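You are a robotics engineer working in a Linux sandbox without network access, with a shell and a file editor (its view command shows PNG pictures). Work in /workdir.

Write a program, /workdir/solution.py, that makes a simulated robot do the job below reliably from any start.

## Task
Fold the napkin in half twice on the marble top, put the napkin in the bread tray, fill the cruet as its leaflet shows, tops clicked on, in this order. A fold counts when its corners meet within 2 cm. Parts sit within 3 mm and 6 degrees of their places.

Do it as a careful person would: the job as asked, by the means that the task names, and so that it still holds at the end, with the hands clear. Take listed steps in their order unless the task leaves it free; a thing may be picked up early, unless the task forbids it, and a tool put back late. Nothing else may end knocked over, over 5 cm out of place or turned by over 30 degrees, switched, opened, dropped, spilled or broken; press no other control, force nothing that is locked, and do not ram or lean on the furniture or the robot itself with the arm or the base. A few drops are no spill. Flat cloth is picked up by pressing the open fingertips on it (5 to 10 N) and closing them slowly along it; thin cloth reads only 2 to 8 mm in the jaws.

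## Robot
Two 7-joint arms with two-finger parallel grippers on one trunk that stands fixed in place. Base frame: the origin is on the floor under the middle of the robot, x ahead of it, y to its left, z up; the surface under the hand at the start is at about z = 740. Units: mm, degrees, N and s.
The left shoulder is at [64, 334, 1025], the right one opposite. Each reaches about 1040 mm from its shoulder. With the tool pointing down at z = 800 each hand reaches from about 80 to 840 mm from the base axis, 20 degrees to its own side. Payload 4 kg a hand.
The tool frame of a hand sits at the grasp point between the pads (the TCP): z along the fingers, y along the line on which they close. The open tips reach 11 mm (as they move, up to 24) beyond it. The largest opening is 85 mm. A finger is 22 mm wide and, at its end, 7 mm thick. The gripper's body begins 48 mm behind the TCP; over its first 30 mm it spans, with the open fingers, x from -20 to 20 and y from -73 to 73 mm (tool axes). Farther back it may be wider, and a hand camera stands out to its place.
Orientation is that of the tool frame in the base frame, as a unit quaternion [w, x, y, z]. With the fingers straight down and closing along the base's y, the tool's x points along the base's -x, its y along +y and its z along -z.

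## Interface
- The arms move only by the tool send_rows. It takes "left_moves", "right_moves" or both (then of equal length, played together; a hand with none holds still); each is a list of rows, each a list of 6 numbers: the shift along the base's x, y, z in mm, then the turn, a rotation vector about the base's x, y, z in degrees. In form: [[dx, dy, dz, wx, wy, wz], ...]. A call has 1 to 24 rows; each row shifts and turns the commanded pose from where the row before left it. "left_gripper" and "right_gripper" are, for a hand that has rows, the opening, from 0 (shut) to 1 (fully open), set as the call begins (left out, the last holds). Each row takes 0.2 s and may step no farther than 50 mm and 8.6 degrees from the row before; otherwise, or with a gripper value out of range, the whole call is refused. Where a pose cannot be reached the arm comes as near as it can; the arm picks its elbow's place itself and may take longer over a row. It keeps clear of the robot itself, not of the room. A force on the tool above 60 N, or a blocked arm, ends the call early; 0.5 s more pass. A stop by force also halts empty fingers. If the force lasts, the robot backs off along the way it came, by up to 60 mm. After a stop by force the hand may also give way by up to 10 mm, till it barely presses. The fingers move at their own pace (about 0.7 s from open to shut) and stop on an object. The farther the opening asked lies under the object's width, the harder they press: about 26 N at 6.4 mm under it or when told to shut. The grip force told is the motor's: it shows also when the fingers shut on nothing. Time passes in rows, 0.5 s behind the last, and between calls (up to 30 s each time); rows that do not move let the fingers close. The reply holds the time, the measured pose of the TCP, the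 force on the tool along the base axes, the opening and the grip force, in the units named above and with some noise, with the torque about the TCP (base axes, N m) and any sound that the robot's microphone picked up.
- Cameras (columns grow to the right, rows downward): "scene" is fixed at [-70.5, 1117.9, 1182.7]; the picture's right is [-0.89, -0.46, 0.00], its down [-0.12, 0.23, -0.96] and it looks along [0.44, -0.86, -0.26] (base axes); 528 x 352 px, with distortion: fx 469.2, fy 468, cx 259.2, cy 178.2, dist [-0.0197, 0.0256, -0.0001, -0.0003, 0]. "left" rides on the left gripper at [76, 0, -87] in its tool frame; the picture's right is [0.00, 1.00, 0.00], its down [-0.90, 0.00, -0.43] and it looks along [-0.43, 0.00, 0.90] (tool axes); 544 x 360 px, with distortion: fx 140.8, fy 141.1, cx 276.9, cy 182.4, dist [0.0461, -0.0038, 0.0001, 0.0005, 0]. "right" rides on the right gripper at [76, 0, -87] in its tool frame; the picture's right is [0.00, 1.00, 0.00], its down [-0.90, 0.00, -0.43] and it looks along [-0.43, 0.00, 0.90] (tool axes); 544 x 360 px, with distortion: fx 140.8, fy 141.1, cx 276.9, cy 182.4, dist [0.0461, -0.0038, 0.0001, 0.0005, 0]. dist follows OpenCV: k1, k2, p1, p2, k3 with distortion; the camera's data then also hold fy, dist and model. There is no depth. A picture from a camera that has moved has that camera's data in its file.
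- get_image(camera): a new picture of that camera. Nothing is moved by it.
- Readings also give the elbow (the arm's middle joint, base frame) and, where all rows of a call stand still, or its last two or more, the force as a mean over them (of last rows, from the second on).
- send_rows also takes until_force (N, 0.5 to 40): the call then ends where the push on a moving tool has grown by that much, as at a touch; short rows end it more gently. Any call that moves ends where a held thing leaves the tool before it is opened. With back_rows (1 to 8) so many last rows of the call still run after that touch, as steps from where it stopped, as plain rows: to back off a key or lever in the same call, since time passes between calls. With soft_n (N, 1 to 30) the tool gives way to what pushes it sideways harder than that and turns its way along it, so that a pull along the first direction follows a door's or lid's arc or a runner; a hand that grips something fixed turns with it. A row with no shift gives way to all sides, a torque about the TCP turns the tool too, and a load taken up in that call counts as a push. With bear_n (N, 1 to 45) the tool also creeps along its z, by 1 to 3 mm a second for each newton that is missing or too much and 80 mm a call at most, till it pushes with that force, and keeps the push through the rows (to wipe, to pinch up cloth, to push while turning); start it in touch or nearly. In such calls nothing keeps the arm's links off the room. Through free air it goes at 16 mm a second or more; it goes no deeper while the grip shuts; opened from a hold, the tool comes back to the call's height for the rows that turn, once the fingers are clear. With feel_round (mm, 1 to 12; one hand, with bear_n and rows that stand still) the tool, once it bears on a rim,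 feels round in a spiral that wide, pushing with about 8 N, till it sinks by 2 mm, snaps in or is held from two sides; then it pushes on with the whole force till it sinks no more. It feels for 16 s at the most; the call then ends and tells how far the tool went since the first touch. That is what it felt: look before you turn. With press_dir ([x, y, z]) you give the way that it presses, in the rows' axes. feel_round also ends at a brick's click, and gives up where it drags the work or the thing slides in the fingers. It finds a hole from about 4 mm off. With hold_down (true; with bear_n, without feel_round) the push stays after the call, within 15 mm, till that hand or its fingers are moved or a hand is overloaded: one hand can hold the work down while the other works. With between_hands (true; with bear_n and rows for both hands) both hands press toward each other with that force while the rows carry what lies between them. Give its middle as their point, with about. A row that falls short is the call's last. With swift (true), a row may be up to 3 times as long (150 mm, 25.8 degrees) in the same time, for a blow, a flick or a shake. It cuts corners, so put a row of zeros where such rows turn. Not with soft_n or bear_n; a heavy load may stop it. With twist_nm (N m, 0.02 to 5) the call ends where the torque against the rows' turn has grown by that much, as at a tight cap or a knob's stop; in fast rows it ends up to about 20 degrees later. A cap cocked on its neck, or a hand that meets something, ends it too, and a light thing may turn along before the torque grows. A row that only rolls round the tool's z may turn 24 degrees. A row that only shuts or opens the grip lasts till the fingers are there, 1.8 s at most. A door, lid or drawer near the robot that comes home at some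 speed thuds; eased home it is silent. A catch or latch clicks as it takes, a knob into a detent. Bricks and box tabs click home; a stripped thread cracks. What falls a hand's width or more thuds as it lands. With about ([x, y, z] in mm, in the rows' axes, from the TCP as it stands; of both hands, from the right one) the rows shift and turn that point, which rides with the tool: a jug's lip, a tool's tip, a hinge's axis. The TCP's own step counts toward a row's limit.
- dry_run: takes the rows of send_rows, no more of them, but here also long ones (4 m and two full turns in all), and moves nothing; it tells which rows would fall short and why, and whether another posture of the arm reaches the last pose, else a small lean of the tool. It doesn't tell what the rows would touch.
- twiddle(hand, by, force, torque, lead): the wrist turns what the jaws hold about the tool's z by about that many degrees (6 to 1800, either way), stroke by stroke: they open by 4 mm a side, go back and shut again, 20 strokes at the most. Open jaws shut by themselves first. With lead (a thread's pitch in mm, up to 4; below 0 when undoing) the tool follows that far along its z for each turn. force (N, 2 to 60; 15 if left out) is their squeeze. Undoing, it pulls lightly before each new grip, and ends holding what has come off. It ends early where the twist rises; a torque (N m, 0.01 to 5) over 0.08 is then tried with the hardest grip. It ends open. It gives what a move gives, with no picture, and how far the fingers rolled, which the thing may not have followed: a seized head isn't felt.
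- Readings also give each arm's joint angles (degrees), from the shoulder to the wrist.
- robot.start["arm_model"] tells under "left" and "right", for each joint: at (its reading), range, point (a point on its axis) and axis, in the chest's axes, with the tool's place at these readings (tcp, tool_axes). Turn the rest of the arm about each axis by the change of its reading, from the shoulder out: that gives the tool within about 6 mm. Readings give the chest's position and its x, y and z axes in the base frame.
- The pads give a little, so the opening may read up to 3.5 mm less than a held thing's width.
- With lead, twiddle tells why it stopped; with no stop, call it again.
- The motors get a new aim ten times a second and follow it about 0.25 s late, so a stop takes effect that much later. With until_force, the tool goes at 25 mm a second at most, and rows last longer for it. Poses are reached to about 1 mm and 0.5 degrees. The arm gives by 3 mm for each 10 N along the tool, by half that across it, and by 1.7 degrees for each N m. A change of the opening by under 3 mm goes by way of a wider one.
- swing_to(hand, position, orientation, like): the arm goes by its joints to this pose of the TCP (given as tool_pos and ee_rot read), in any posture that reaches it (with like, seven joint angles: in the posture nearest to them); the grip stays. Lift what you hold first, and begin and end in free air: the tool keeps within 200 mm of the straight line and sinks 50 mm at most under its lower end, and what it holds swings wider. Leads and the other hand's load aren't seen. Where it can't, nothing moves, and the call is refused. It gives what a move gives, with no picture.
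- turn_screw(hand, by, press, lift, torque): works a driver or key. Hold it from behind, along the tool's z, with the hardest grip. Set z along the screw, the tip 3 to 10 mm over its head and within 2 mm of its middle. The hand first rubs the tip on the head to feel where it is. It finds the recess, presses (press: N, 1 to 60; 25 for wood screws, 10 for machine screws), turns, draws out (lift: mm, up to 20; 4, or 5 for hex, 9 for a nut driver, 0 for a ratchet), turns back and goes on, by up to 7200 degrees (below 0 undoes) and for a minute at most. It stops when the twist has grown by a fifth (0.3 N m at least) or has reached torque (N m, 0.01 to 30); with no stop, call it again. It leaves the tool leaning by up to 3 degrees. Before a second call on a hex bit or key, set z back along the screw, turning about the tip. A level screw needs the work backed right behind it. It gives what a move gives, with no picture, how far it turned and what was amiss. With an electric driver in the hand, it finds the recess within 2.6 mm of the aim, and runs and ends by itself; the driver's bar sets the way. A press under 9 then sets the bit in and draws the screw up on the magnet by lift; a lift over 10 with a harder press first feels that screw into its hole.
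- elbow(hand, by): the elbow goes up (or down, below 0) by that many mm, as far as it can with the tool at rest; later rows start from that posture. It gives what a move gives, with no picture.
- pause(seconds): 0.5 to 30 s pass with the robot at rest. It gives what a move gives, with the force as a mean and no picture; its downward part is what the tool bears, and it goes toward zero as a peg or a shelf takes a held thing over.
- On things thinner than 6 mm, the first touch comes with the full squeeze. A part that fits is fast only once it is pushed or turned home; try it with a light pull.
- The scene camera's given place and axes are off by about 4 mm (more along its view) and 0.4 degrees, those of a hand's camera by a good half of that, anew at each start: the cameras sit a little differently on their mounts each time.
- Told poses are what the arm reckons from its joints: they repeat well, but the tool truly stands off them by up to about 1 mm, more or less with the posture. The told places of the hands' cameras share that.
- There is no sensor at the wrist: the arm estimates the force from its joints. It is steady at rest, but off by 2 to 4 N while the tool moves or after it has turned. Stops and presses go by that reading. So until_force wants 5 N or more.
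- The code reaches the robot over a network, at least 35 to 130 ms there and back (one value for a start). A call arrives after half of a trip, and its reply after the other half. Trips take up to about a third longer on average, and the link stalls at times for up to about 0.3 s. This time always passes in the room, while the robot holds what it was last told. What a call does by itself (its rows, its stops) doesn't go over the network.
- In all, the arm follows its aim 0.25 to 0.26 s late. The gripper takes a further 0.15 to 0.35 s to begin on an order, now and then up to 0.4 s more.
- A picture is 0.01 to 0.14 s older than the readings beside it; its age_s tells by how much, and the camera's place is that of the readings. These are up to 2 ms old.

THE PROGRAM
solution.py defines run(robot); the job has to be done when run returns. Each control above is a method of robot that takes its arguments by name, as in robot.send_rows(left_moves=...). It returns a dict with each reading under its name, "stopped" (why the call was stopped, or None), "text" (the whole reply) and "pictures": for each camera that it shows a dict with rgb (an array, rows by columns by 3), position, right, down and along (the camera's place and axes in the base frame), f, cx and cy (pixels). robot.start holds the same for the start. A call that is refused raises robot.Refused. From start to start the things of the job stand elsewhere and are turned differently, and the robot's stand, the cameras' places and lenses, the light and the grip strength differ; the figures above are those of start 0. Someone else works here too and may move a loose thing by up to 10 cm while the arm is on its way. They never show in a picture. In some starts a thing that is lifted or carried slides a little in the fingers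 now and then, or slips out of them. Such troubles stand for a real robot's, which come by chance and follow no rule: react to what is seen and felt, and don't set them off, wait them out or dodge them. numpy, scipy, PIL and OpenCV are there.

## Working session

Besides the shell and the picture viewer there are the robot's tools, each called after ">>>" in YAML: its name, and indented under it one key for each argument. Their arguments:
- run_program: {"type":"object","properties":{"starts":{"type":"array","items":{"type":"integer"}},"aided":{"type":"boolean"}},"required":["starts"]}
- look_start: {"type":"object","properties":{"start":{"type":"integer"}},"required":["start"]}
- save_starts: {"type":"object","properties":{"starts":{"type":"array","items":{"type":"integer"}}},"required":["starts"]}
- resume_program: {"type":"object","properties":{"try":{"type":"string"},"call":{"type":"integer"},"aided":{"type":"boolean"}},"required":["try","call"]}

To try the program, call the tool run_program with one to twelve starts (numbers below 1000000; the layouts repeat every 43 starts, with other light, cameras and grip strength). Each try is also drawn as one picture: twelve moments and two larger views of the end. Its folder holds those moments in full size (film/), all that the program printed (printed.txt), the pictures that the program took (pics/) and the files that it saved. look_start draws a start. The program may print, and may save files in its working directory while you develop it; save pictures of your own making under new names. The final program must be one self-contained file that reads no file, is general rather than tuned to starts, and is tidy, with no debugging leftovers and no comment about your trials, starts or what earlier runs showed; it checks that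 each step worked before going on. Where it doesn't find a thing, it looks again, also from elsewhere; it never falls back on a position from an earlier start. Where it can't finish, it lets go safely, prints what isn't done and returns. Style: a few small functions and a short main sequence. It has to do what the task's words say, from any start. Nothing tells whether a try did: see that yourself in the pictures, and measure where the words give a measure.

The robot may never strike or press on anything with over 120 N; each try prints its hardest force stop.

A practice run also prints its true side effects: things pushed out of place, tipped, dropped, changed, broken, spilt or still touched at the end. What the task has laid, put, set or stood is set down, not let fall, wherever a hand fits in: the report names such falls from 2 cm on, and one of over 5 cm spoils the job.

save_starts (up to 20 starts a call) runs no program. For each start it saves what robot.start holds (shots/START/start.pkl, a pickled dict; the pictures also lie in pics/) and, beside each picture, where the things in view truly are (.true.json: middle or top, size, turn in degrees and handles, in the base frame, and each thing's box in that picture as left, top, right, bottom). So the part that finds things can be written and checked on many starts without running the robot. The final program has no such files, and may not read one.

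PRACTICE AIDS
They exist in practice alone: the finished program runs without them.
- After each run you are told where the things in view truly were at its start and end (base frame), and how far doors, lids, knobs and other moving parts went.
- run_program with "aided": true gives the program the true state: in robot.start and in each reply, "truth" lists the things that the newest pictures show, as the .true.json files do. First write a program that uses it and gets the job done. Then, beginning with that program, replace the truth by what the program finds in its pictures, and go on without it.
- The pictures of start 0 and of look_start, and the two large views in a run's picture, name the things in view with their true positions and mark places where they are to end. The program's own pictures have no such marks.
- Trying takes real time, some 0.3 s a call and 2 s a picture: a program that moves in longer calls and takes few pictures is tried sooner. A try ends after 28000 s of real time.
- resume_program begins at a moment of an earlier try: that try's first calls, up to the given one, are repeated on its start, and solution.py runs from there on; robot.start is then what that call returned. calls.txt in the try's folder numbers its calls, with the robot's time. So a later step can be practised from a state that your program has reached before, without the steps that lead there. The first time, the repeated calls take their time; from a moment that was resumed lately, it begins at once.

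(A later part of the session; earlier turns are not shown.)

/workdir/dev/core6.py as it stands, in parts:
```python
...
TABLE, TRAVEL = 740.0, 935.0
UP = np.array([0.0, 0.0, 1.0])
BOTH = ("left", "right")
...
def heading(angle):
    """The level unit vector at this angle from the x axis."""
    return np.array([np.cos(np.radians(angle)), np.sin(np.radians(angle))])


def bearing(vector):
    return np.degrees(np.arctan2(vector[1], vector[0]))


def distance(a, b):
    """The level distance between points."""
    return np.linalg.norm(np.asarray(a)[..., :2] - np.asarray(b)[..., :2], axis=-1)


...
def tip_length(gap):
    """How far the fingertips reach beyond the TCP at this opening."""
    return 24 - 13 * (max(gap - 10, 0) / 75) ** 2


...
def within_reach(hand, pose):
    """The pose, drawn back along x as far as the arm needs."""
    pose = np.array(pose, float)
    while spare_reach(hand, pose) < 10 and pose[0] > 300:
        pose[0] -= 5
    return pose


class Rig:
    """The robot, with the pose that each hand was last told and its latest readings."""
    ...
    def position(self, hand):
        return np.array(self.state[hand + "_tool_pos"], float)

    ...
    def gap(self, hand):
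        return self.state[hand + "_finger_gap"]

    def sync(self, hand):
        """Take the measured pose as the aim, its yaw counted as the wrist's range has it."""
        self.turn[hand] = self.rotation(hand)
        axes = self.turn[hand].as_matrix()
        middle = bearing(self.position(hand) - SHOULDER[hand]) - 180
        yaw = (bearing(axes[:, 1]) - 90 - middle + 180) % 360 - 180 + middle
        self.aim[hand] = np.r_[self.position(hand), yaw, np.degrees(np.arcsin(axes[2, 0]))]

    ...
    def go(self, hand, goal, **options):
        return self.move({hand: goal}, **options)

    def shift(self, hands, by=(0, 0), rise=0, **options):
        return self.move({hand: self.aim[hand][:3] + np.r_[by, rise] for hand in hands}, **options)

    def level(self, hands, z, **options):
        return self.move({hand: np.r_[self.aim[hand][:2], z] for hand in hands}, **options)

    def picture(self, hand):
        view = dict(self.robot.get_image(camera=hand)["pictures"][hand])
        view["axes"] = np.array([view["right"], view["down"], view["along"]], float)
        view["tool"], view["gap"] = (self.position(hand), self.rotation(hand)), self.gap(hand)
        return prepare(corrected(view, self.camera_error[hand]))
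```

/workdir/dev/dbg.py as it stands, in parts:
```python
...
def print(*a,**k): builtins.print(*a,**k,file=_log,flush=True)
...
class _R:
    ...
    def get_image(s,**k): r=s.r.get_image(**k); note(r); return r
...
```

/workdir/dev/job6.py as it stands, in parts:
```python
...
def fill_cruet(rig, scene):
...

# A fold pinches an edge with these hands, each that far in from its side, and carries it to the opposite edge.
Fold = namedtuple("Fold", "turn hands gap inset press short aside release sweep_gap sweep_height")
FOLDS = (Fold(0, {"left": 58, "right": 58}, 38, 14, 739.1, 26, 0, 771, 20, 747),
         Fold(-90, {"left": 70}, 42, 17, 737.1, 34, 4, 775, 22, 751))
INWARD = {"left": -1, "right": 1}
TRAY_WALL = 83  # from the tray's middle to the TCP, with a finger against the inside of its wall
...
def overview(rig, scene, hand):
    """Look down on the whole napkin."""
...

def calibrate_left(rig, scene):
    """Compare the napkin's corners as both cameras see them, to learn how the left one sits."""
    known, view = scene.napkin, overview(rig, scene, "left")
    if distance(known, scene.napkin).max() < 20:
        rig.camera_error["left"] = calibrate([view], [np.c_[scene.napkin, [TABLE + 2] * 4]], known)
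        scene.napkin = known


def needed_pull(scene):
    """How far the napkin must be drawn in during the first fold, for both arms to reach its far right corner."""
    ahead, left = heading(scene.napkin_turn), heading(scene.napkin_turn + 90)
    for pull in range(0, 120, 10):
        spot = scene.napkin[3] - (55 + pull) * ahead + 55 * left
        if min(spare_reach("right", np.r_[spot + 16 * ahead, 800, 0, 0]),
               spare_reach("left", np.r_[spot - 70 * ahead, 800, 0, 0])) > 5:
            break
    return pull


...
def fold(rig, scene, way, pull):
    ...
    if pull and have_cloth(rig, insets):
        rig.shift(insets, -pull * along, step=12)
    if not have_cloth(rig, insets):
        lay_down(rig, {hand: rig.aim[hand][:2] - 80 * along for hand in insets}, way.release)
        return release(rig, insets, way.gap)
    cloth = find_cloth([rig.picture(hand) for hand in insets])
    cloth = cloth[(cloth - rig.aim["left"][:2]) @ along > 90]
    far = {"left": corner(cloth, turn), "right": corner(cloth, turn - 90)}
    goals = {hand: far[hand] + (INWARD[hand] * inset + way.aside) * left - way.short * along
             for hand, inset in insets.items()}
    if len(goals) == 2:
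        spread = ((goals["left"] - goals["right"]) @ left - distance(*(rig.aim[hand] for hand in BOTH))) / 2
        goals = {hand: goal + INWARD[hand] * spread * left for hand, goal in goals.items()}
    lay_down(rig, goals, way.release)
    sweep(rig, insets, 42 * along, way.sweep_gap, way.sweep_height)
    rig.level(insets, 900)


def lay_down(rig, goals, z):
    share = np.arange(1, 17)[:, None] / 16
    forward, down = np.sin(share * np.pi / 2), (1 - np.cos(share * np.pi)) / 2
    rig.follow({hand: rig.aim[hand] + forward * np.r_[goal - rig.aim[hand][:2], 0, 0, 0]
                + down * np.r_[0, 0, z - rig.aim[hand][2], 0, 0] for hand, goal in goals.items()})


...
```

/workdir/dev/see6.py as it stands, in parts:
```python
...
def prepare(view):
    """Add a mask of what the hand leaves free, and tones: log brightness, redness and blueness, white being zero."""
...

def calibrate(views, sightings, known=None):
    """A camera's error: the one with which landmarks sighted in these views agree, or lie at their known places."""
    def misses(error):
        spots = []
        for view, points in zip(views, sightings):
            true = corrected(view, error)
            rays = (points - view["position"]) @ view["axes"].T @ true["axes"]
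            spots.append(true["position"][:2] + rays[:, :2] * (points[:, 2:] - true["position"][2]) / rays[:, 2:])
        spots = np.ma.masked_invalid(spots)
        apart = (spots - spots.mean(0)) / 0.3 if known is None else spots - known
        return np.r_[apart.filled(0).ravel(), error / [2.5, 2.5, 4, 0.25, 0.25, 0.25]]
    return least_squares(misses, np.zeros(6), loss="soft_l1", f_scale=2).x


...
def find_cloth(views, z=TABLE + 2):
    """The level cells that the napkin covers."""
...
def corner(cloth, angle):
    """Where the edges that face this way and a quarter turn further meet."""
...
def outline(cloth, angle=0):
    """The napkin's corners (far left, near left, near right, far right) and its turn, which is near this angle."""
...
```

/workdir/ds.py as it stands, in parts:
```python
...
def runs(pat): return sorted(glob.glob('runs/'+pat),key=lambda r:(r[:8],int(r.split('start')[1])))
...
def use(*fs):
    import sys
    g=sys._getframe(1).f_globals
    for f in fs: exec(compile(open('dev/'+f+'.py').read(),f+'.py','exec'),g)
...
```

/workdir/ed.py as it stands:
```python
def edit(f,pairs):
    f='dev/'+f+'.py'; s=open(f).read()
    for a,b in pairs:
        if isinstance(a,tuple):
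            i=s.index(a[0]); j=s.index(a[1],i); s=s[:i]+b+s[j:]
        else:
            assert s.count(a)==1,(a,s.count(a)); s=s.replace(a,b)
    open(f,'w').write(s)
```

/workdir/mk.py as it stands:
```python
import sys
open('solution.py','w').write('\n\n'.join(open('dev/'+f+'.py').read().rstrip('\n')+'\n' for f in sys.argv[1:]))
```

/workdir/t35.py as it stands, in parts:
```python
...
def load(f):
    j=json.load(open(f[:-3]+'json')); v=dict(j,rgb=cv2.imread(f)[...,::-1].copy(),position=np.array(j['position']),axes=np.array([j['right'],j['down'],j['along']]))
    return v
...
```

>>> resume_program:
  try: "053_start1042"
  call: 89
  aided: true

```text
start 1042: the program ran to its end; ended at 212 s after 47 calls; force stops 0; side effects: none; picture: runs/054_start1042/film.png
truly, at the start (base frame, mm): napkin middle [515.0, -90.0, 741.0], its own corners [[356.0, 40.0, 741.0], [377.0, -241.0, 741.0], [675.0, -227.0, 741.0], [651.0, 70.0, 741.0]], 99% lying open; marble top top [592.0, -115.0, 740.0], turned -90.0 degrees; tray top [483.0, 247.0, 745.0], turned -98.0 degrees; cruet stand middle [599.0, -355.0, 751.0], turned 164.0 degrees; oil bottle middle [558.0, -490.0, 791.0], turned 64.0 degrees; salt shaker middle [442.0, -397.0, 775.0], turned -146.0 degrees; chilli pot middle [412.0, -271.0, 767.0], turned 20.0 degrees; cheese pot middle [365.0, -356.0, 767.0], turned -97.0 degrees; bottle cap middle [329.0, -272.0, 748.0], turned 165.0 degrees; shaker top middle [364.0, -470.0, 749.0], turned -58.0 degrees; chilli pot lid middle [295.0, -546.0, 747.0], turned 134.0 degrees; cheese pot lid middle [462.0, -534.0, 747.0], turned 67.0 degrees; cruet leaflet middle [812.0, -240.0, 873.0], turned -92.0 degrees; bread tray middle [483.0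, 247.0, 757.0], turned -98.0 degrees
truly, at the end (base frame, mm): napkin middle [513.0, -117.0, 743.0], its own corners [[587.0, -190.0, 742.0], [588.0, -177.0, 742.0], [588.0, -178.0, 741.0], [586.0, -184.0, 746.0]], 26% lying open; marble top top [592.0, -115.0, 740.0], turned -90.0 degrees; tray top [483.0, 247.0, 745.0], turned -98.0 degrees; cruet stand middle [599.0, -355.0, 751.0], turned 164.0 degrees; oil bottle middle [558.0, -490.0, 791.0], turned 64.0 degrees; salt shaker middle [442.0, -397.0, 775.0], turned -146.0 degrees; chilli pot middle [412.0, -271.0, 767.0], turned 20.0 degrees; cheese pot middle [365.0, -356.0, 767.0], turned -97.0 degrees; bottle cap middle [329.0, -272.0, 748.0], turned 165.0 degrees; shaker top middle [364.0, -470.0, 749.0], turned -58.0 degrees; chilli pot lid middle [295.0, -546.0, 747.0], turned 134.0 degrees; cheese pot lid middle [462.0, -534.0, 747.0], turned 67.0 degrees; cruet leaflet middle [812.0, -240.0, 873.0], turned -92.0 degrees; bread tray middle [483.0, 247.0, 757.0], turned -98.0 degrees
truly, parts that move: mailer right inner wall turns from 90 (shut) to 0 (open) degrees: 0 at the start, 0 to 0 on the way, 0 at the end
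start [[0, 0, 1], [-2, -13, 3], [-8, -8, 5]] c2 [ 589. -177.  741.] 758.0 F [-0.9, -0.7, -1.6]
  press [0.4, -0.2, -1.2] 745.0
746 [3. 8.] 0 [[0, 0, 1], [-2, -13, 3], [-7, -9, 5]] c2 [ 589. -177.  741.] 758.0 F [0.6, 0.5, -0.6]
  press [0.0, -0.4, -0.9] 742.9
744 [3. 8.] 0 [[0, 1, 1], [-2, -13, 3], [-3, -4, 5]] c2 [ 589. -177.  741.] 758.0 F [0.7, 0.3, -2.0]
  press [0.5, 0.1, -0.2] 742.7
742.5 [3. 8.] 0 [[0, 0, 1], [-2, -14, 3], [-3, -5, 6]] c2 [ 594. -167.  741.] 758.0 F [-0.7, 0.8, -1.1]
  press [0.2, -1.5, -0.2] 743.2
744 [-3. -8.] 0 [[-1, 1, 1], [-2, -13, 2], [-2, -7, 6]] c2 [ 594. -168.  741.] 758.0 F [-0.9, 0.4, -1.3]
  press [-0.2, 0.9, 0.5] 742.6
742.5 [-3. -8.] 0 [[-1, 1, 1], [-3, -13, 2], [-3, -6, 6]] c2 [ 590. -178.  741.] 758.0 F [0.4, 0.6, -0.5]
  press [-0.2, 2.8, 1.0] 743.9777777777779
743.5 [-1. 10.] 60 [[0, 0, 1], [-2, -13, 1], [-2, -7, 5]] c2 [ 589. -169.  741.] 758.0 F [0.8, 1.8, -1.5]
  press [1.6, 0.1, 0.7] 743.8777777777779
743.5 [  1. -10.] 60 [[0, 1, 1], [-2, -12, 1], [-2, -6, 5]] c2 [ 588. -178.  741.] 758.0 F [1.0, 1.3, -1.1]
```

```bash
cd /workdir && python3 mk.py core see job && grep -n "^def fold(" -A62 dev/job.py | tail -32
```

```text
537-    if len(goals) == 2:
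538-        spread = ((goals["left"] - goals["right"]) @ left - distance(*(rig.aim[hand] for hand in BOTH))) / 2
539-        goals = {hand: goal + INWARD[hand] * spread * left for hand, goal in goals.items()}
540-    lay_down(rig, goals, way.release)
541-    sweep(rig, insets, 42 * along, way.sweep_gap, way.sweep_height)
542-    rig.level(insets, 900)
543-
544-
545-def lay_down(rig, goals, z):
546-    share = np.arange(1, 17)[:, None] / 16
547-    forward, down = np.sin(share * np.pi / 2), (1 - np.cos(share * np.pi)) / 2
548-    rig.follow({hand: rig.aim[hand] + forward * np.r_[goal - rig.aim[hand][:2], 0, 0, 0]
549-                + down * np.r_[0, 0, z - rig.aim[hand][2], 0, 0] for hand, goal in goals.items()})
550-
551-
552-def sweep(rig, hands, way, gap, height):
553-    """Let go, and stroke the cloth's edge flat with the fingertips."""
554-    rig.shift(hands, rows=3, gap=gap)
555-    rig.level(hands, height + tip_length(gap), rows=2)
556-    rig.shift(hands, way, rows=8)
557-    rig.shift(hands, rise=30, rows=3)
558-
559-
560-def edge_lengths(scene):
561-    """The lengths of the napkin's left, near, right and far edge."""
562-    return distance(scene.napkin, np.roll(scene.napkin, -1, axis=0))
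563-
564-
565-def fold_napkin(rig, scene):
566-    for way in FOLDS:
567-        before = edge_lengths(scene)
568-        halved = before / np.roll([2, 1, 2, 1], way.turn // 90)
```

```bash
cd /workdir && cat > dev/x9.py <<'EOF'
T={}
import cv2
IM=[]
def look(rig,tag='',turn=0):
    r=rig.robot.get_image(camera='left')
    for t in r['truth']: T[t['name']]=t
    c=np.array(T['napkin']['own_corners']); M=np.array([np.r_[heading(turn),0],np.r_[heading(turn+90),0],UP])
    print(tag,[np.round(M@(c[i]-c[2])).astype(int).tolist() for i in (0,3)],'hand',np.round(M@(rig.position('left')-c[2])).astype(int),'top',T['napkin']['top_z'],'c2',c[2,:2],'gap',rig.gap('left'))
    IM.append(r['pictures']['left']['rgb'][60:300,120:420])
    return c
def run(robot):
    rig=Rig(robot)
    for h in BOTH: rig.sync(h)
    way=FOLDS[1]; turn=rig.aim['left'][3]+90; along,left=heading(turn),heading(turn+90); insets=dict(way.hands); t=turn+90
    c=look(rig,'held',t)
    cloth=find_cloth([rig.picture('left')]); cloth=cloth[(cloth-rig.aim['left'][:2])@along>90]
    goal=corner(cloth,turn)+(-70+way.aside)*left-way.short*along
    lay_down(rig,{'left':goal},way.release); look(rig,'laid',t)
    rig.shift(insets,rows=3,gap=way.sweep_gap); look(rig,'open',t)
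    rig.level(insets,way.sweep_height+tip_length(way.sweep_gap),rows=2); look(rig,'down',t)
    for k in range(3): rig.shift(insets,14*along,rows=3); look(rig,'sweep',t)
    rig.shift(insets,rise=30,rows=3); rig.level(insets,900); look(rig,'end',t)
    cv2.imwrite('seq.png',np.vstack([np.hstack(IM[:4]),np.hstack(IM[4:8])])[...,::-1])
EOF
python3 mk.py core see job x9; for s in 041_start32 045_start85 048_start446 048_start442 045_start161 048_start448; do echo -n "$s: "; k=$(grep " pinch True \[[0-9.]*\]$" runs/$s/log.txt | tail -2 | head -1 | awk '{print $1}'); awk -v k=$k '$2>k && /get_image/ {print; exit}' runs/$s/calls.txt; done
```

```text
041_start32: 84 153.4 s get_image
045_start85: 136 217.9 s get_image
048_start446: 88 163.9 s get_image
048_start442: 88 164.7 s get_image
045_start161: 84 156.9 s get_image
048_start448: 180 292.3 s get_image
```

>>> resume_program:
  try: "053_start1042"
  call: 80
  aided: true

```text
start 1042: the program ran to its end; ended at 147 s after 17 calls; force stops 0; side effects: none; picture: runs/055_start1042/film.png
truly, at the start (base frame, mm): napkin middle [515.0, -90.0, 741.0], its own corners [[356.0, 40.0, 741.0], [377.0, -241.0, 741.0], [675.0, -227.0, 741.0], [651.0, 70.0, 741.0]], 99% lying open; marble top top [592.0, -115.0, 740.0], turned -90.0 degrees; tray top [483.0, 247.0, 745.0], turned -98.0 degrees; cruet stand middle [599.0, -355.0, 751.0], turned 164.0 degrees; oil bottle middle [558.0, -490.0, 791.0], turned 64.0 degrees; salt shaker middle [442.0, -397.0, 775.0], turned -146.0 degrees; chilli pot middle [412.0, -271.0, 767.0], turned 20.0 degrees; cheese pot middle [365.0, -356.0, 767.0], turned -97.0 degrees; bottle cap middle [329.0, -272.0, 748.0], turned 165.0 degrees; shaker top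 middle [364.0, -470.0, 749.0], turned -58.0 degrees; chilli pot lid middle [295.0, -546.0, 747.0], turned 134.0 degrees; cheese pot lid middle [462.0, -534.0, 747.0], turned 67.0 degrees; cruet leaflet middle [812.0, -240.0, 873.0], turned -92.0 degrees; bread tray middle [483.0, 247.0, 757.0], turned -98.0 degrees
truly, at the end (base frame, mm): napkin middle [513.0, -112.0, 743.0], its own corners [[590.0, -179.0, 743.0], [588.0, -175.0, 742.0], [588.0, -176.0, 741.0], [584.0, -175.0, 745.0]], 26% lying open; marble top top [592.0, -115.0, 740.0], turned -90.0 degrees; tray top [483.0, 247.0, 745.0], turned -98.0 degrees; cruet stand middle [599.0, -355.0, 751.0], turned 164.0 degrees; oil bottle middle [558.0, -490.0, 791.0], turned 64.0 degrees; salt shaker middle [442.0, -397.0, 775.0], turned -146.0 degrees; chilli pot middle [412.0, -271.0, 767.0], turned 20.0 degrees; cheese pot middle [365.0, -356.0, 767.0], turned -97.0 degrees; bottle cap middle [329.0, -272.0, 748.0], turned 165.0 degrees; shaker top middle [364.0, -470.0, 749.0], turned -58.0 degrees; chilli pot lid middle [295.0, -546.0, 747.0], turned 134.0 degrees; cheese pot lid middle [462.0, -534.0, 747.0], turned 67.0 degrees; cruet leaflet middle [812.0, -240.0, 873.0], turned -92.0 degrees; bread tray middle [483.0, 247.0, 757.0], turned -98.0 degrees
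truly, parts that move: mailer right inner wall turns from 90 (shut) to 0 (open) degrees: 0 at the start, 0 to 0 on the way, 0 at the end
held [[-7, 208, 141], [-24, 215, 141]] hand [-75 202 152] top 886.0 c2 [ 589. -177.] gap 3.6
laid [[-3, 52, 37], [-22, 57, 31]] hand [-68  39  34] top 778.0 c2 [ 589. -177.] gap 3.6
open [[1, 10, 26], [-15, 19, 31]] hand [-66  39  34] top 772.0 c2 [ 588. -176.] gap 21.6
down [[1, 10, 26], [-15, 19, 31]] hand [-66  39  34] top 772.0 c2 [ 588. -176.] gap 21.6
sweep [[1, -1, 9], [-11, 2, 9]] hand [-66  25  33] top 762.0 c2 [ 588. -176.] gap 21.6
sweep [[1, -3, 3], [-8, 2, 5]] hand [-66  11  33] top 759.0 c2 [ 588. -176.] gap 21.6
sweep [[2, -3, 2], [-3, 1, 4]] hand [-66  -3  33] top 755.0 c2 [ 588. -176.] gap 21.6
end [[2, -3, 2], [-4, 1, 4]] hand [-66  -3  74] top 756.0 c2 [ 588. -176.] gap 21.6
```

```bash
cd /workdir && cat > t38.py <<'EOF'
import re,sys,ast
from ds import *
rows=[]
for R in [r for p in sys.argv[1:] for r in runs(p+'_*')]:
    L=open(R+'/log.txt').read().split('\n'); i=[k for k,l in enumerate(L) if ' FOLD ' in l]
    if len(i)<2: continue
    i=i[-1]; pk=[l for l in L[:i] if ' pinch ' in l][-1]; n=int(pk.split()[1][1:]); t0=int(pk.split()[0]); t1=int(L[i].split()[0])
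    e=np.array(ast.literal_eval(re.search(r'\[\[.*?\]\]',L[i]).group(0)))
    c0=np.array(pickle.load(open(R+'/p%03d.pkl'%n,'rb'))[1]['napkin']['own_corners'])
    c1=np.array(pickle.load(open(R+'/p%03d.pkl'%(n+1),'rb'))[1]['napkin']['own_corners'])
    c2=np.array(pickle.load(open(R+'/p%03d.pkl'%(n+2),'rb'))[1]['napkin']['own_corners'])
    tr=[q for q in open(R+'/trace.txt') if t0-14<float(q.split()[0])<t1+1 and q.split()[2]=='l']
    pos=lambda q:np.array([float(x) for x in re.search(r'\} \[(.*?)\] \[',q).group(1).split()])
    k=[j for j,q in enumerate(tr) if "'left_gripper': 0.0}" in q][-1]; P=pos(tr[k]); yaw=float(re.search(r'\] \[(.*?)\] F',tr[k]).group(1).split()[0])
    Fz=[float(re.search(r' F \[(.*?)\]',q).group(1).split()[2]) for q in tr[k-3:k+1]]
    D=pos([q for q in tr[k:] if q.split()[3]=='16'][0]); M=np.array([heading(yaw+180),heading(yaw+270)])
    a=M@(P-c0[3])[:2]; b=M@(D-c1[2])[:2]; h=pos([q for q in tr[k:]][3]); g=float(re.search(r'\[([\d.]+)\]',pk).group(1))
    moved=M@(c2[2]-c1[2])[:2]; hang=M@(c1[0]-h)[:2]
    rows.append((e[1,1],e[2,1],e[1,0],*a,*b,g,*moved,*hang,c1[0,2]-h[2],np.mean(Fz),R[5:]))
for r in sorted(rows): print('dy %3d %3d dx %3d | pinch %5.1f %5.1f | laid %5.1f %5.1f | gap %.1f moved %4.1f %4.1f hang %3.0f %3.0f %3.0f F %4.1f %s'%r)
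X=np.array([r[:-1] for r in rows]); print(np.round(np.corrcoef(X.T)[0],2).tolist()); print(X.std(0))
EOF
python3 t38.py 041 045 046 048
```

```text
dy -12  -5 dx  -5 | pinch -69.9 -39.6 | laid -68.1  34.5 | gap 3.1 moved -1.0  0.1 hang  64  10  -3 F  6.5 045_start85
dy  -9  -3 dx  -4 | pinch -70.8 -38.9 | laid -70.5  35.4 | gap 2.9 moved -1.0  0.1 hang  66   4  -3 F  8.8 048_start446
dy  -9  -1 dx   5 | pinch -67.1 -38.9 | laid -63.3  28.8 | gap 4.4 moved  0.0  0.0 hang  60  28 -13 F  7.2 046_start430
dy  -7  -4 dx  -1 | pinch -72.6 -36.1 | laid -71.0  36.7 | gap 2.7 moved  0.0  0.0 hang  58  33   1 F  6.8 045_start161
dy  -7  -2 dx  -3 | pinch -66.9 -38.3 | laid -67.2  39.1 | gap 3.3 moved  0.0  0.0 hang  63   1   2 F  8.0 041_start22
dy  -5   0 dx   5 | pinch -67.6 -42.2 | laid -68.0  29.9 | gap 4.8 moved  0.0  0.0 hang  67  22 -11 F  7.2 048_start443
dy  -4   0 dx   0 | pinch -67.0 -38.1 | laid -65.2  36.3 | gap 3.7 moved  0.0  0.0 hang  59  -1   9 F  6.3 048_start437
dy  -4   0 dx   2 | pinch -66.0 -42.4 | laid -69.0  32.0 | gap 3.4 moved  0.0  0.0 hang  62  28  -9 F  6.8 048_start439
dy  -4   5 dx   3 | pinch -64.9 -36.5 | laid -64.1  37.2 | gap 3.1 moved  0.0  0.0 hang  59   8   4 F  6.9 045_start20
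dy  -3  -3 dx   0 | pinch -69.6 -39.0 | laid -68.2  33.7 | gap 4.4 moved -4.3 -7.4 hang  63   9   6 F  7.1 046_start432
dy  -3   6 dx   1 | pinch -63.4 -36.7 | laid -64.6  37.4 | gap 3.6 moved  0.2  1.0 hang  59   2   3 F  8.6 048_start438
dy  -2   0 dx   3 | pinch -67.9 -41.0 | laid -69.6  30.7 | gap 4.1 moved  0.0  0.0 hang  63  26  -9 F  7.4 045_start78
dy  -2   2 dx   2 | pinch -69.4 -41.5 | laid -70.0  35.1 | gap 4.1 moved  0.0  0.0 hang  65  23 -12 F  4.2 041_start30
dy  -2   4 dx   3 | pinch -66.5 -36.9 | laid -66.5  37.5 | gap 3.2 moved -1.0  0.2 hang  60  22  -9 F  9.6 046_start436
dy  -2   4 dx   3 | pinch -65.1 -38.9 | laid -64.3  32.7 | gap 3.6 moved -0.0 -1.0 hang  61  24 -12 F  7.7 046_start83
dy  -1  -2 dx   5 | pinch -66.3 -35.9 | laid -66.7  36.5 | gap 3.2 moved  0.0  0.0 hang  60  31  -8 F  6.1 048_start440
dy  -1   2 dx   4 | pinch -66.6 -40.8 | laid -68.9  32.0 | gap 4.0 moved  0.0  0.0 hang  65  24  -8 F  8.3 048_start445
dy  -1   3 dx   0 | pinch -66.6 -36.0 | laid -68.3  40.0 | gap 4.0 moved  0.0  0.0 hang  64  15  -9 F  6.7 041_start29
dy  -1   3 dx   1 | pinch -66.2 -38.8 | laid -67.6  38.5 | gap 4.0 moved -0.1 -1.0 hang  63   9  -1 F  7.4 041_start31
dy  -1   3 dx   4 | pinch -68.1 -41.8 | laid -68.5  31.9 | gap 5.1 moved  0.0  0.0 hang  65  26 -12 F  4.5 048_start444
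dy  -1   4 dx   0 | pinch -68.2 -41.5 | laid -69.1  31.6 | gap 3.6 moved  0.0  0.0 hang  65  13  -3 F  7.7 048_start442
dy  -1   5 dx   2 | pinch -67.3 -41.6 | laid -67.8  34.1 | gap 3.9 moved -0.1 -1.0 hang  61  27 -20 F  9.0 041_start28
dy   0   4 dx   2 | pinch -64.3 -41.2 | laid -65.3  33.5 | gap 3.6 moved  0.0  0.0 hang  61  19 -10 F 10.8 046_start433
dy   0   4 dx   4 | pinch -68.3 -39.1 | laid -69.1  33.9 | gap 4.4 moved  0.0  0.0 hang  66  24 -11 F  6.4 045_start77
dy   0   4 dx   4 | pinch -60.4 -39.1 | laid -64.1  34.5 | gap 4.8 moved  0.0  0.0 hang  63  19 -10 F  5.8 048_start447
dy   0   5 dx   6 | pinch -65.4 -37.0 | laid -60.2  33.8 | gap 4.8 moved  0.0  0.0 hang  55  30 -16 F  7.5 048_start441
dy   0   9 dx   2 | pinch -62.7 -35.7 | laid -65.9  40.8 | gap 3.6 moved  0.0  0.0 hang  62   3  -1 F  7.2 041_start20
dy   1   3 dx   4 | pinch -68.8 -40.0 | laid -69.0  33.1 | gap 4.8 moved  0.0  0.0 hang  67  22 -11 F  6.2 045_start76
dy   1   6 dx   1 | pinch -62.9 -37.5 | laid -65.7  37.4 | gap 5.3 moved  0.0  0.0 hang  61  20 -14 F  7.8 046_start431
dy   2   7 dx   3 | pinch -62.1 -37.4 | laid -63.6  35.2 | gap 4.5 moved  0.0  0.0 hang  58  25 -12 F  7.9 048_start448
dy   2   9 dx   1 | pinch -68.7 -36.1 | laid -68.9  36.9 | gap 4.0 moved  0.0  0.0 hang  67  13  -4 F  7.6 045_start79
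dy   3   6 dx   2 | pinch -71.2 -39.8 | laid -72.0  34.5 | gap 3.9 moved  0.0  0.0 hang  67  25  -9 F  8.4 046_start434
dy   3   6 dx   2 | pinch -66.0 -37.6 | laid -67.0  35.1 | gap 4.4 moved  0.0  0.0 hang  59  26 -15 F  9.6 046_start435
dy   5  11 dx  -1 | pinch -69.1 -36.8 | laid -69.5  40.8 | gap 3.5 moved  0.0  0.0 hang  60  26  -7 F  8.1 041_start24
dy   8  14 dx   3 | pinch -63.6 -34.4 | laid -63.4  40.7 | gap 5.1 moved  0.0  0.0 hang  61  23 -14 F  8.5 041_start32
[1.0, 0.85, 0.41, 0.35, 0.25, 0.11, 0.32, 0.49, 0.23, 0.03, -0.05, 0.31, -0.41, 0.19]
[3.9 4.2 2.5 2.7 2.1 2.6 3.  0.7 0.8 1.3 3.  9.4 6.5 1.3]
```

```bash
cd /workdir && cat >> t38.py <<'EOF'
print('REG')
for name,cols in (('delta',[X[:,4]+X[:,6]]),('gap',[X[:,7]]),('both',[X[:,4]+X[:,6],X[:,7]]),('sep',[X[:,4],X[:,6],X[:,7]]),('all',[X[:,4]+X[:,6],X[:,7],X[:,3],X[:,5]])):
    A=np.c_[np.ones(len(X)),np.array(cols).T-np.mean(cols,1)]
    for y in (X[:,0],X[:,1]):
        w=np.linalg.lstsq(A,y,rcond=None)[0]; r=y-A@w; print(name,np.round(w,2).tolist(),'sd %.1f -> %.1f, worst %.1f %.1f'%(y.std(),r.std(),r.min(),r.max()))
print(X.mean(0))
EOF
python3 t38.py 041 045 046 048 | sed -n '/REG/,$p'; grep -h " cal " runs/04[1568]_*/log.txt | awk 'NR%3==0' | cut -c1-80 | head -12
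```

```text
REG
delta [-1.63, 0.25] sd 3.9 -> 3.7, worst -10.0 7.2
delta [3.11, 0.37] sd 4.2 -> 3.8, worst -8.6 7.3
gap [-1.63, 2.93] sd 3.9 -> 3.4, worst -8.6 8.0
gap [3.11, 2.38] sd 4.2 -> 3.9, worst -7.1 9.0
both [-1.63, 0.35, 3.45] sd 3.9 -> 3.0, worst -6.8 5.7
both [3.11, 0.46, 3.06] sd 4.2 -> 3.2, worst -6.6 5.9
sep [-1.63, -0.09, 0.64, 3.59] sd 3.9 -> 2.9, worst -6.9 5.2
sep [3.11, 0.08, 0.71, 3.18] sd 4.2 -> 3.2, worst -6.4 5.3
all [-1.63, 0.35, 3.46, 0.57, -0.7] sd 3.9 -> 2.8, worst -5.7 5.3
all [3.11, 0.4, 2.53, 0.63, -0.37] sd 4.2 -> 3.0, worst -5.1 6.6
[ -1.6   3.1   1.8 -66.8 -38.7 -67.2  35.2   4.   -0.2  -0.3  62.3  18.8  -7.1   7.4]
127 p24 cal [-2.47, -0.78, -0.36, 0.09, -0.2, -0.19] nan 0
114 p24 cal [-0.99, -0.55, -1.69, -0.0, -0.08, 0.02] nan 0
 77 p14 cal [2.05, -1.15, -1.73, 0.14, -0.04, -0.05] nan 0
 75 p15 cal [0.7, 1.87, 2.75, -0.13, -0.03, -0.1] nan 0
 76 p15 cal [-0.86, -0.13, -3.14, 0.01, -0.06, -0.05] nan 0
 76 p15 cal [1.06, 1.04, 1.79, -0.06, -0.09, -0.01] nan 0
 77 p14 cal [-1.17, 2.04, 3.44, -0.19, -0.09, 0.02] nan 0
 74 p15 cal [1.5, -2.91, -5.57, 0.14, 0.03, -0.06] nan 0
 73 p15 cal [-1.63, -1.08, -2.93, 0.05, -0.14, -0.05] nan 0
127 p24 cal [-2.35, -0.83, 0.78, 0.08, -0.2, -0.17] nan 0
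 74 p15 cal [-0.03, 0.75, -0.23, -0.04, -0.06, -0.08] nan 0
124 p24 cal [-2.01, -0.64, 2.28, 0.01, -0.02, -0.07] nan 0
```

```bash
cd /workdir && cat > t39.py <<'EOF'
import re,sys,ast
from ds import *
use('core','see','job')
from multiprocessing import Pool
cv2.setNumThreads(1)
def work(R):
    L=open(R+'/log.txt').read().split('\n'); i=[k for k,l in enumerate(L) if ' FOLD ' in l]
    if len(i)<2: return
    ld=lambda n:pickle.load(open(R+'/p%03d.pkl'%n,'rb'))
    def res(n):
        v,T,h,_=ld(n); c=np.array(T['napkin']['own_corners'])[[3,0,1,2],:2]; o=outline(find_cloth([prepare(v)]))[0]; return h,o-c
    nr=int([l for l in L[:i[0]] if 'overview right' in l][-1].split()[1][1:]); nl=int([l for l in L[:i[0]] if 'overview left' in l][-1].split()[1][1:])
    n=int([l for l in L[:i[-1]] if ' pinch ' in l][-1].split()[1][1:])
    nh=int([l for l in L[:i[0]] if ' pinch ' in l][-1].split()[1][1:])
    v,T,_,_=ld(n); c=np.array(T['napkin']['own_corners'])[:,:2]; turn=bearing(v['tool'][1].as_matrix()[:,1])-90+180
    cl=find_cloth([prepare(v)]); M=np.array([heading(turn),heading(turn+90)])
    e1=M@corner(cl,turn)-(c[[0,3]]@M.T).max(0)
    v,T,_,_=ld(n+1); c=np.array(T['napkin']['own_corners'])[:,:2]; cl=find_cloth([prepare(v)]); cl=cl[(cl-v['tool'][0][:2])@-M[1]>90]
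    e2=M@corner(cl,turn-90)-(c[[1,2]]@M.T*[1,-1]).max(0)*[1,-1]
    r=res(nr)[1]; first=int([l for l in L[:i[0]] if 'overview left' in l][0].split()[1][1:])
    hv=ld(nh-1); cl=find_cloth([prepare(hv[0])]); c=np.array(hv[1]['napkin']['own_corners'])[:,:2]; t0=bearing(hv[0]['tool'][1].as_matrix()[:,1])
    return R[5:],r.mean(0),(r*[[1,1],[-1,1],[-1,-1],[1,-1]]).mean(0),res(first)[1].mean(0),corner(cl,t0+90)-c[0],e1,e2
with Pool(2) as p: rows=[r for r in p.map(work,[r for q in sys.argv[1:] for r in runs(q+'_*')]) if r]
for r in rows: print('%-13s right %s grow %s rawleft %s hov1 %s | hover %s held %s'%r)
X=np.array([np.concatenate(r[1:]) for r in rows]); print(X.mean(0),X.std(0)); np.set_printoptions(precision=2); print(np.corrcoef(X.T)[[9,11]])
EOF
python3 t39.py 041 046 048 | tail -34
```

```text
041_start20   right [0.3 1.6] grow [-1.3 -1.7] rawleft [1.6 5.6] hov1 [2.1 0.7] | hover [1.5 0.2] held [1.6 3.7]
041_start22   right [-0.9  1. ] grow [-1.7 -2.4] rawleft [-0.4  2.8] hov1 [ 0.9 -0.3] | hover [-2.2 -0.9] held [-1.3  3.7]
041_start24   right [-0.3  0.4] grow [-2.  -2.8] rawleft [ 1.8 -1.2] hov1 [ 0.9 -2.9] | hover [-0.5 -1.9] held [-2.4  1.3]
041_start28   right [0.5 0.8] grow [-1.4 -2.5] rawleft [-2.5 -0.2] hov1 [ 0.8 -0.6] | hover [-0.3 -3. ] held [-1.  -1.1]
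041_start29   right [-0.3  0.2] grow [-1.3 -2.2] rawleft [-0.1  2. ] hov1 [ 0.2 -0.5] | hover [-3.7  0.6] held [-3.   3.9]
041_start30   right [1.1 0.2] grow [-1.9 -2.5] rawleft [-0.4 -0.5] hov1 [ 2.4 -1. ] | hover [-0.8 -5.1] held [-2.  -1.9]
041_start31   right [-0.2  0.7] grow [-1.2 -1.7] rawleft [-3.5  2.1] hov1 [ 0.9 -0.5] | hover [-1.7 -0.9] held [-1.   1.2]
041_start32   right [-1.   1.1] grow [-0.7 -1.7] rawleft [2.9 0.2] hov1 [-1.3 -0.4] | hover [1.7 1.1] held [2.3 2.3]
046_start83   right [1.1 2.5] grow [-1.4 -3. ] rawleft [-2.2 -1.6] hov1 [ 1.7 -1. ] | hover [ 1.4 -2.5] held [ 1.6 -2.2]
046_start430  right [-1.4 -0.4] grow [-0.  -0.1] rawleft [-4.6 -3.4] hov1 [ 1.4 -0.6] | hover [-0.3 -2.5] held [ 1.2 -5.2]
046_start431  right [0.3 0.8] grow [-1.  -2.3] rawleft [ 0.4 -0.1] hov1 [ 1.2 -0. ] | hover [0.5 0.4] held [-0.   3.8]
046_start432  right [0.1 0.8] grow [-1.1 -2.2] rawleft [-3.7  5. ] hov1 [ 1.6 -0.5] | hover [-3.8 -0.4] held [-1.9  0.9]
046_start433  right [1.  1.5] grow [-1.2 -1.5] rawleft [1.1 3.3] hov1 [1.5 0.3] | hover [ 0.8 -3.2] held [ 0.9 -0.7]
046_start434  right [0.2 0.2] grow [-1.9 -3.1] rawleft [-3.   4.3] hov1 [ 2.3 -1.4] | hover [-4.7 -1.4] held [-5.5  1.7]
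046_start435  right [0.8 2.1] grow [-1.3 -2. ] rawleft [0.1 1.3] hov1 [0.9 0.9] | hover [ 1.6 -1.1] held [ 0.6 -0.1]
046_start436  right [0.4 1.4] grow [-1.9 -2.7] rawleft [2.8 3.7] hov1 [1.1 0.8] | hover [-0.4 -0.2] held [-0.8  2.6]
048_start437  right [-1.5  2.5] grow [-1.3 -2.2] rawleft [-1.1  1.4] hov1 [0.6 0. ] | hover [ 0.4 -0.9] held [1.2 2.2]
048_start438  right [-0.3  0.1] grow [-0.9 -2. ] rawleft [1.4 0.6] hov1 [ 1.1 -1.5] | hover [-0.7  0. ] held [-0.3  3.5]
048_start439  right [0.5 0.5] grow [-1.8 -2.7] rawleft [-3.   3.9] hov1 [ 1.1 -0.4] | hover [-2.9 -5.4] held [-3.9 -1.8]
048_start440  right [-0.4 -0.5] grow [-1.3 -1.6] rawleft [-1.6  4.4] hov1 [-0.2 -0.6] | hover [-2.8  1.2] held [-2.6  2.3]
048_start441  right [0.9 1.2] grow [-0.9 -1.5] rawleft [0.9 1.8] hov1 [ 0.8 -0.5] | hover [-0.3 -0.9] held [-0.6 -0.5]
048_start442  right [0.8 0.7] grow [-1. -2.] rawleft [-2.1  1.9] hov1 [1.2 0.9] | hover [-1.8 -3. ] held [-2.1 -1.7]
048_start443  right [1.7 0.5] grow [-0.6 -1.1] rawleft [-2.2  3.9] hov1 [1.5 0.7] | hover [-2.  -4.3] held [-1.2 -4. ]
048_start444  right [ 0.9 -0. ] grow [-1.3 -2. ] rawleft [-2.8  1.9] hov1 [ 1.7 -0.9] | hover [-1.1 -4.1] held [-1.7 -2. ]
048_start445  right [ 1.9 -0.4] grow [-1.1 -2.2] rawleft [-0.5  1.4] hov1 [ 2.9 -1.1] | hover [-2.3 -4.4] held [-1.9 -2.9]
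048_start446  right [0.9 0.4] grow [-0.1 -1.3] rawleft [0.2 5.5] hov1 [ 1.5 -1.2] | hover [-4.4  0. ] held [-3.8  3.4]
048_start447  right [0.2 0.9] grow [-1.1 -2.1] rawleft [-0.1  6.1] hov1 [ 1.6 -1. ] | hover [-0.2 -1.9] held [1.  0.4]
048_start448  right [-0.   0.7] grow [-1.4 -2.4] rawleft [2.  0.8] hov1 [ 1.  -1.2] | hover [ 2.9 -0.5] held [2.5 0. ]
[ 0.3  0.8 -1.2 -2.1 -0.7  2.   1.2 -0.5 -0.9 -1.6 -0.9  0.5] [0.8 0.8 0.5 0.6 2.  2.3 0.8 0.8 1.9 1.8 2.  2.5]
[[-0.55  0.16  0.17  0.09  0.43  0.16 -0.56  0.04  0.09  1.    0.21  0.81]
 [-0.42  0.17 -0.18 -0.25  0.51  0.35 -0.37 -0.03 -0.09  0.81 -0.07  1.  ]]
```

```bash
cd /workdir && python3 - <<'EOF'
from ed import *
edit('see',[(("def calibrate(","    def misses"),'''def calibrate(views, sightings, shape=None):
    """A camera's error: the one with which landmarks sighted in these views agree, and keep a shape that is known."""
'''),
("        apart = (spots - spots.mean(0)) / 0.3 if known is None else spots - known\n",
 "        apart = (spots - spots.mean(0)) / 0.3 if shape is None else spots - shape - (spots - shape).mean((0, 1))\n")])
edit('job',[(("def calibrate_left","def needed_pull"),'''def calibrate_left(rig, scene):
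    """Sight the napkin's corners from three sides, to learn how the left camera sits on its mount."""
    views, corners = [], np.full((3, 4, 3), TABLE + 2)
    for seen, yaw in zip(corners, (-270, -180, -90)):
        rig.go("left", within_reach("left", np.r_[scene.napkin.mean(0) + 25 * heading(yaw), 985, yaw, 0]), gap=85)
        views.append(rig.picture("left"))
        seen[:, :2] = outline(find_cloth(views[-1:]), scene.napkin_turn)[0]
    corners[distance(corners, scene.napkin) > 15] = np.nan
    rig.camera_error["left"] = calibrate(views, corners, scene.napkin)
    overview(rig, scene, "left")


'''),
(("# A fold pinches","INWARD ="),'''# A fold pinches an edge with these hands, each that far in from its side, and carries it to short of the opposite
# edge. Cloth that is bunched in the jaws needs more way: so much for each mm of their opening.
Fold = namedtuple("Fold", "turn hands gap inset press short bunched aside release sweep_gap sweep_height")
FOLDS = (Fold(0, {"left": 58, "right": 58}, 38, 14, 739.1, 26, 0, 0, 771, 20, 747),
         Fold(-90, {"left": 70}, 42, 17, 737.1, 50, 3.4, 4, 775, 22, 751))
'''),
('''    goals = {hand: far[hand] + (INWARD[hand] * inset + way.aside) * left - way.short * along
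             for hand, inset in insets.items()}
''','''    short = way.short - way.bunched * np.clip(rig.gap("left"), 2.5, 5.5)
    goals = {hand: far[hand] + (INWARD[hand] * inset + way.aside) * left - short * along
             for hand, inset in insets.items()}
''')])
open('dev/x10.py','w').write('def fill_cruet(rig,scene): pass\n')
EOF
python3 mk.py core see job dbg x10; grep -h "left.*g [0-9]" /dev/null; for s in 045_start85 041_start32 048_start446 048_start444; do awk '$3=="l" && $NF+0<8 && $NF+0>0.9 {printf "%s:%s ", $1,$NF}' runs/$s/trace.txt | cut -c1-260; echo; done
```

```text
213.4:3.1 214.4:3.1 215.6:3.1 217.8:3.1 221.8:3.1 249.6:3.6 250.6:3.6 251.8:3.6 253.6:3.6 257.8:3.6 260.3:3.6 262.9:3.6 264.7:3.6 266.1:3.9 

149.1:5.1 150.0:5.1 151.2:5.1 153.3:5.1 157.2:5.1 184.4:2.9 185.3:2.9 186.9:2.4 188.8:2.4 194.1:2.4 196.4:2.4 198.9:2.4 200.7:2.4 202.1:2.4 

159.5:3.2 160.5:3.2 161.7:2.9 163.9:2.9 167.8:3.2 197.2:2.9 198.2:2.9 199.4:2.9 201.3:2.9 206.7:2.9 208.2:2.9 210.9:2.9 212.7:2.9 214.1:2.9 

190.9:5.1 191.9:5.1 193.1:5.1 195.3:5.1 199.3:5.1 228.1:3.9 229.2:3.9 230.4:3.6 232.2:3.6 235.0:3.6 237.4:3.6 239.1:3.6 241.7:3.6 243.5:3.6 244.9:3.9 
```

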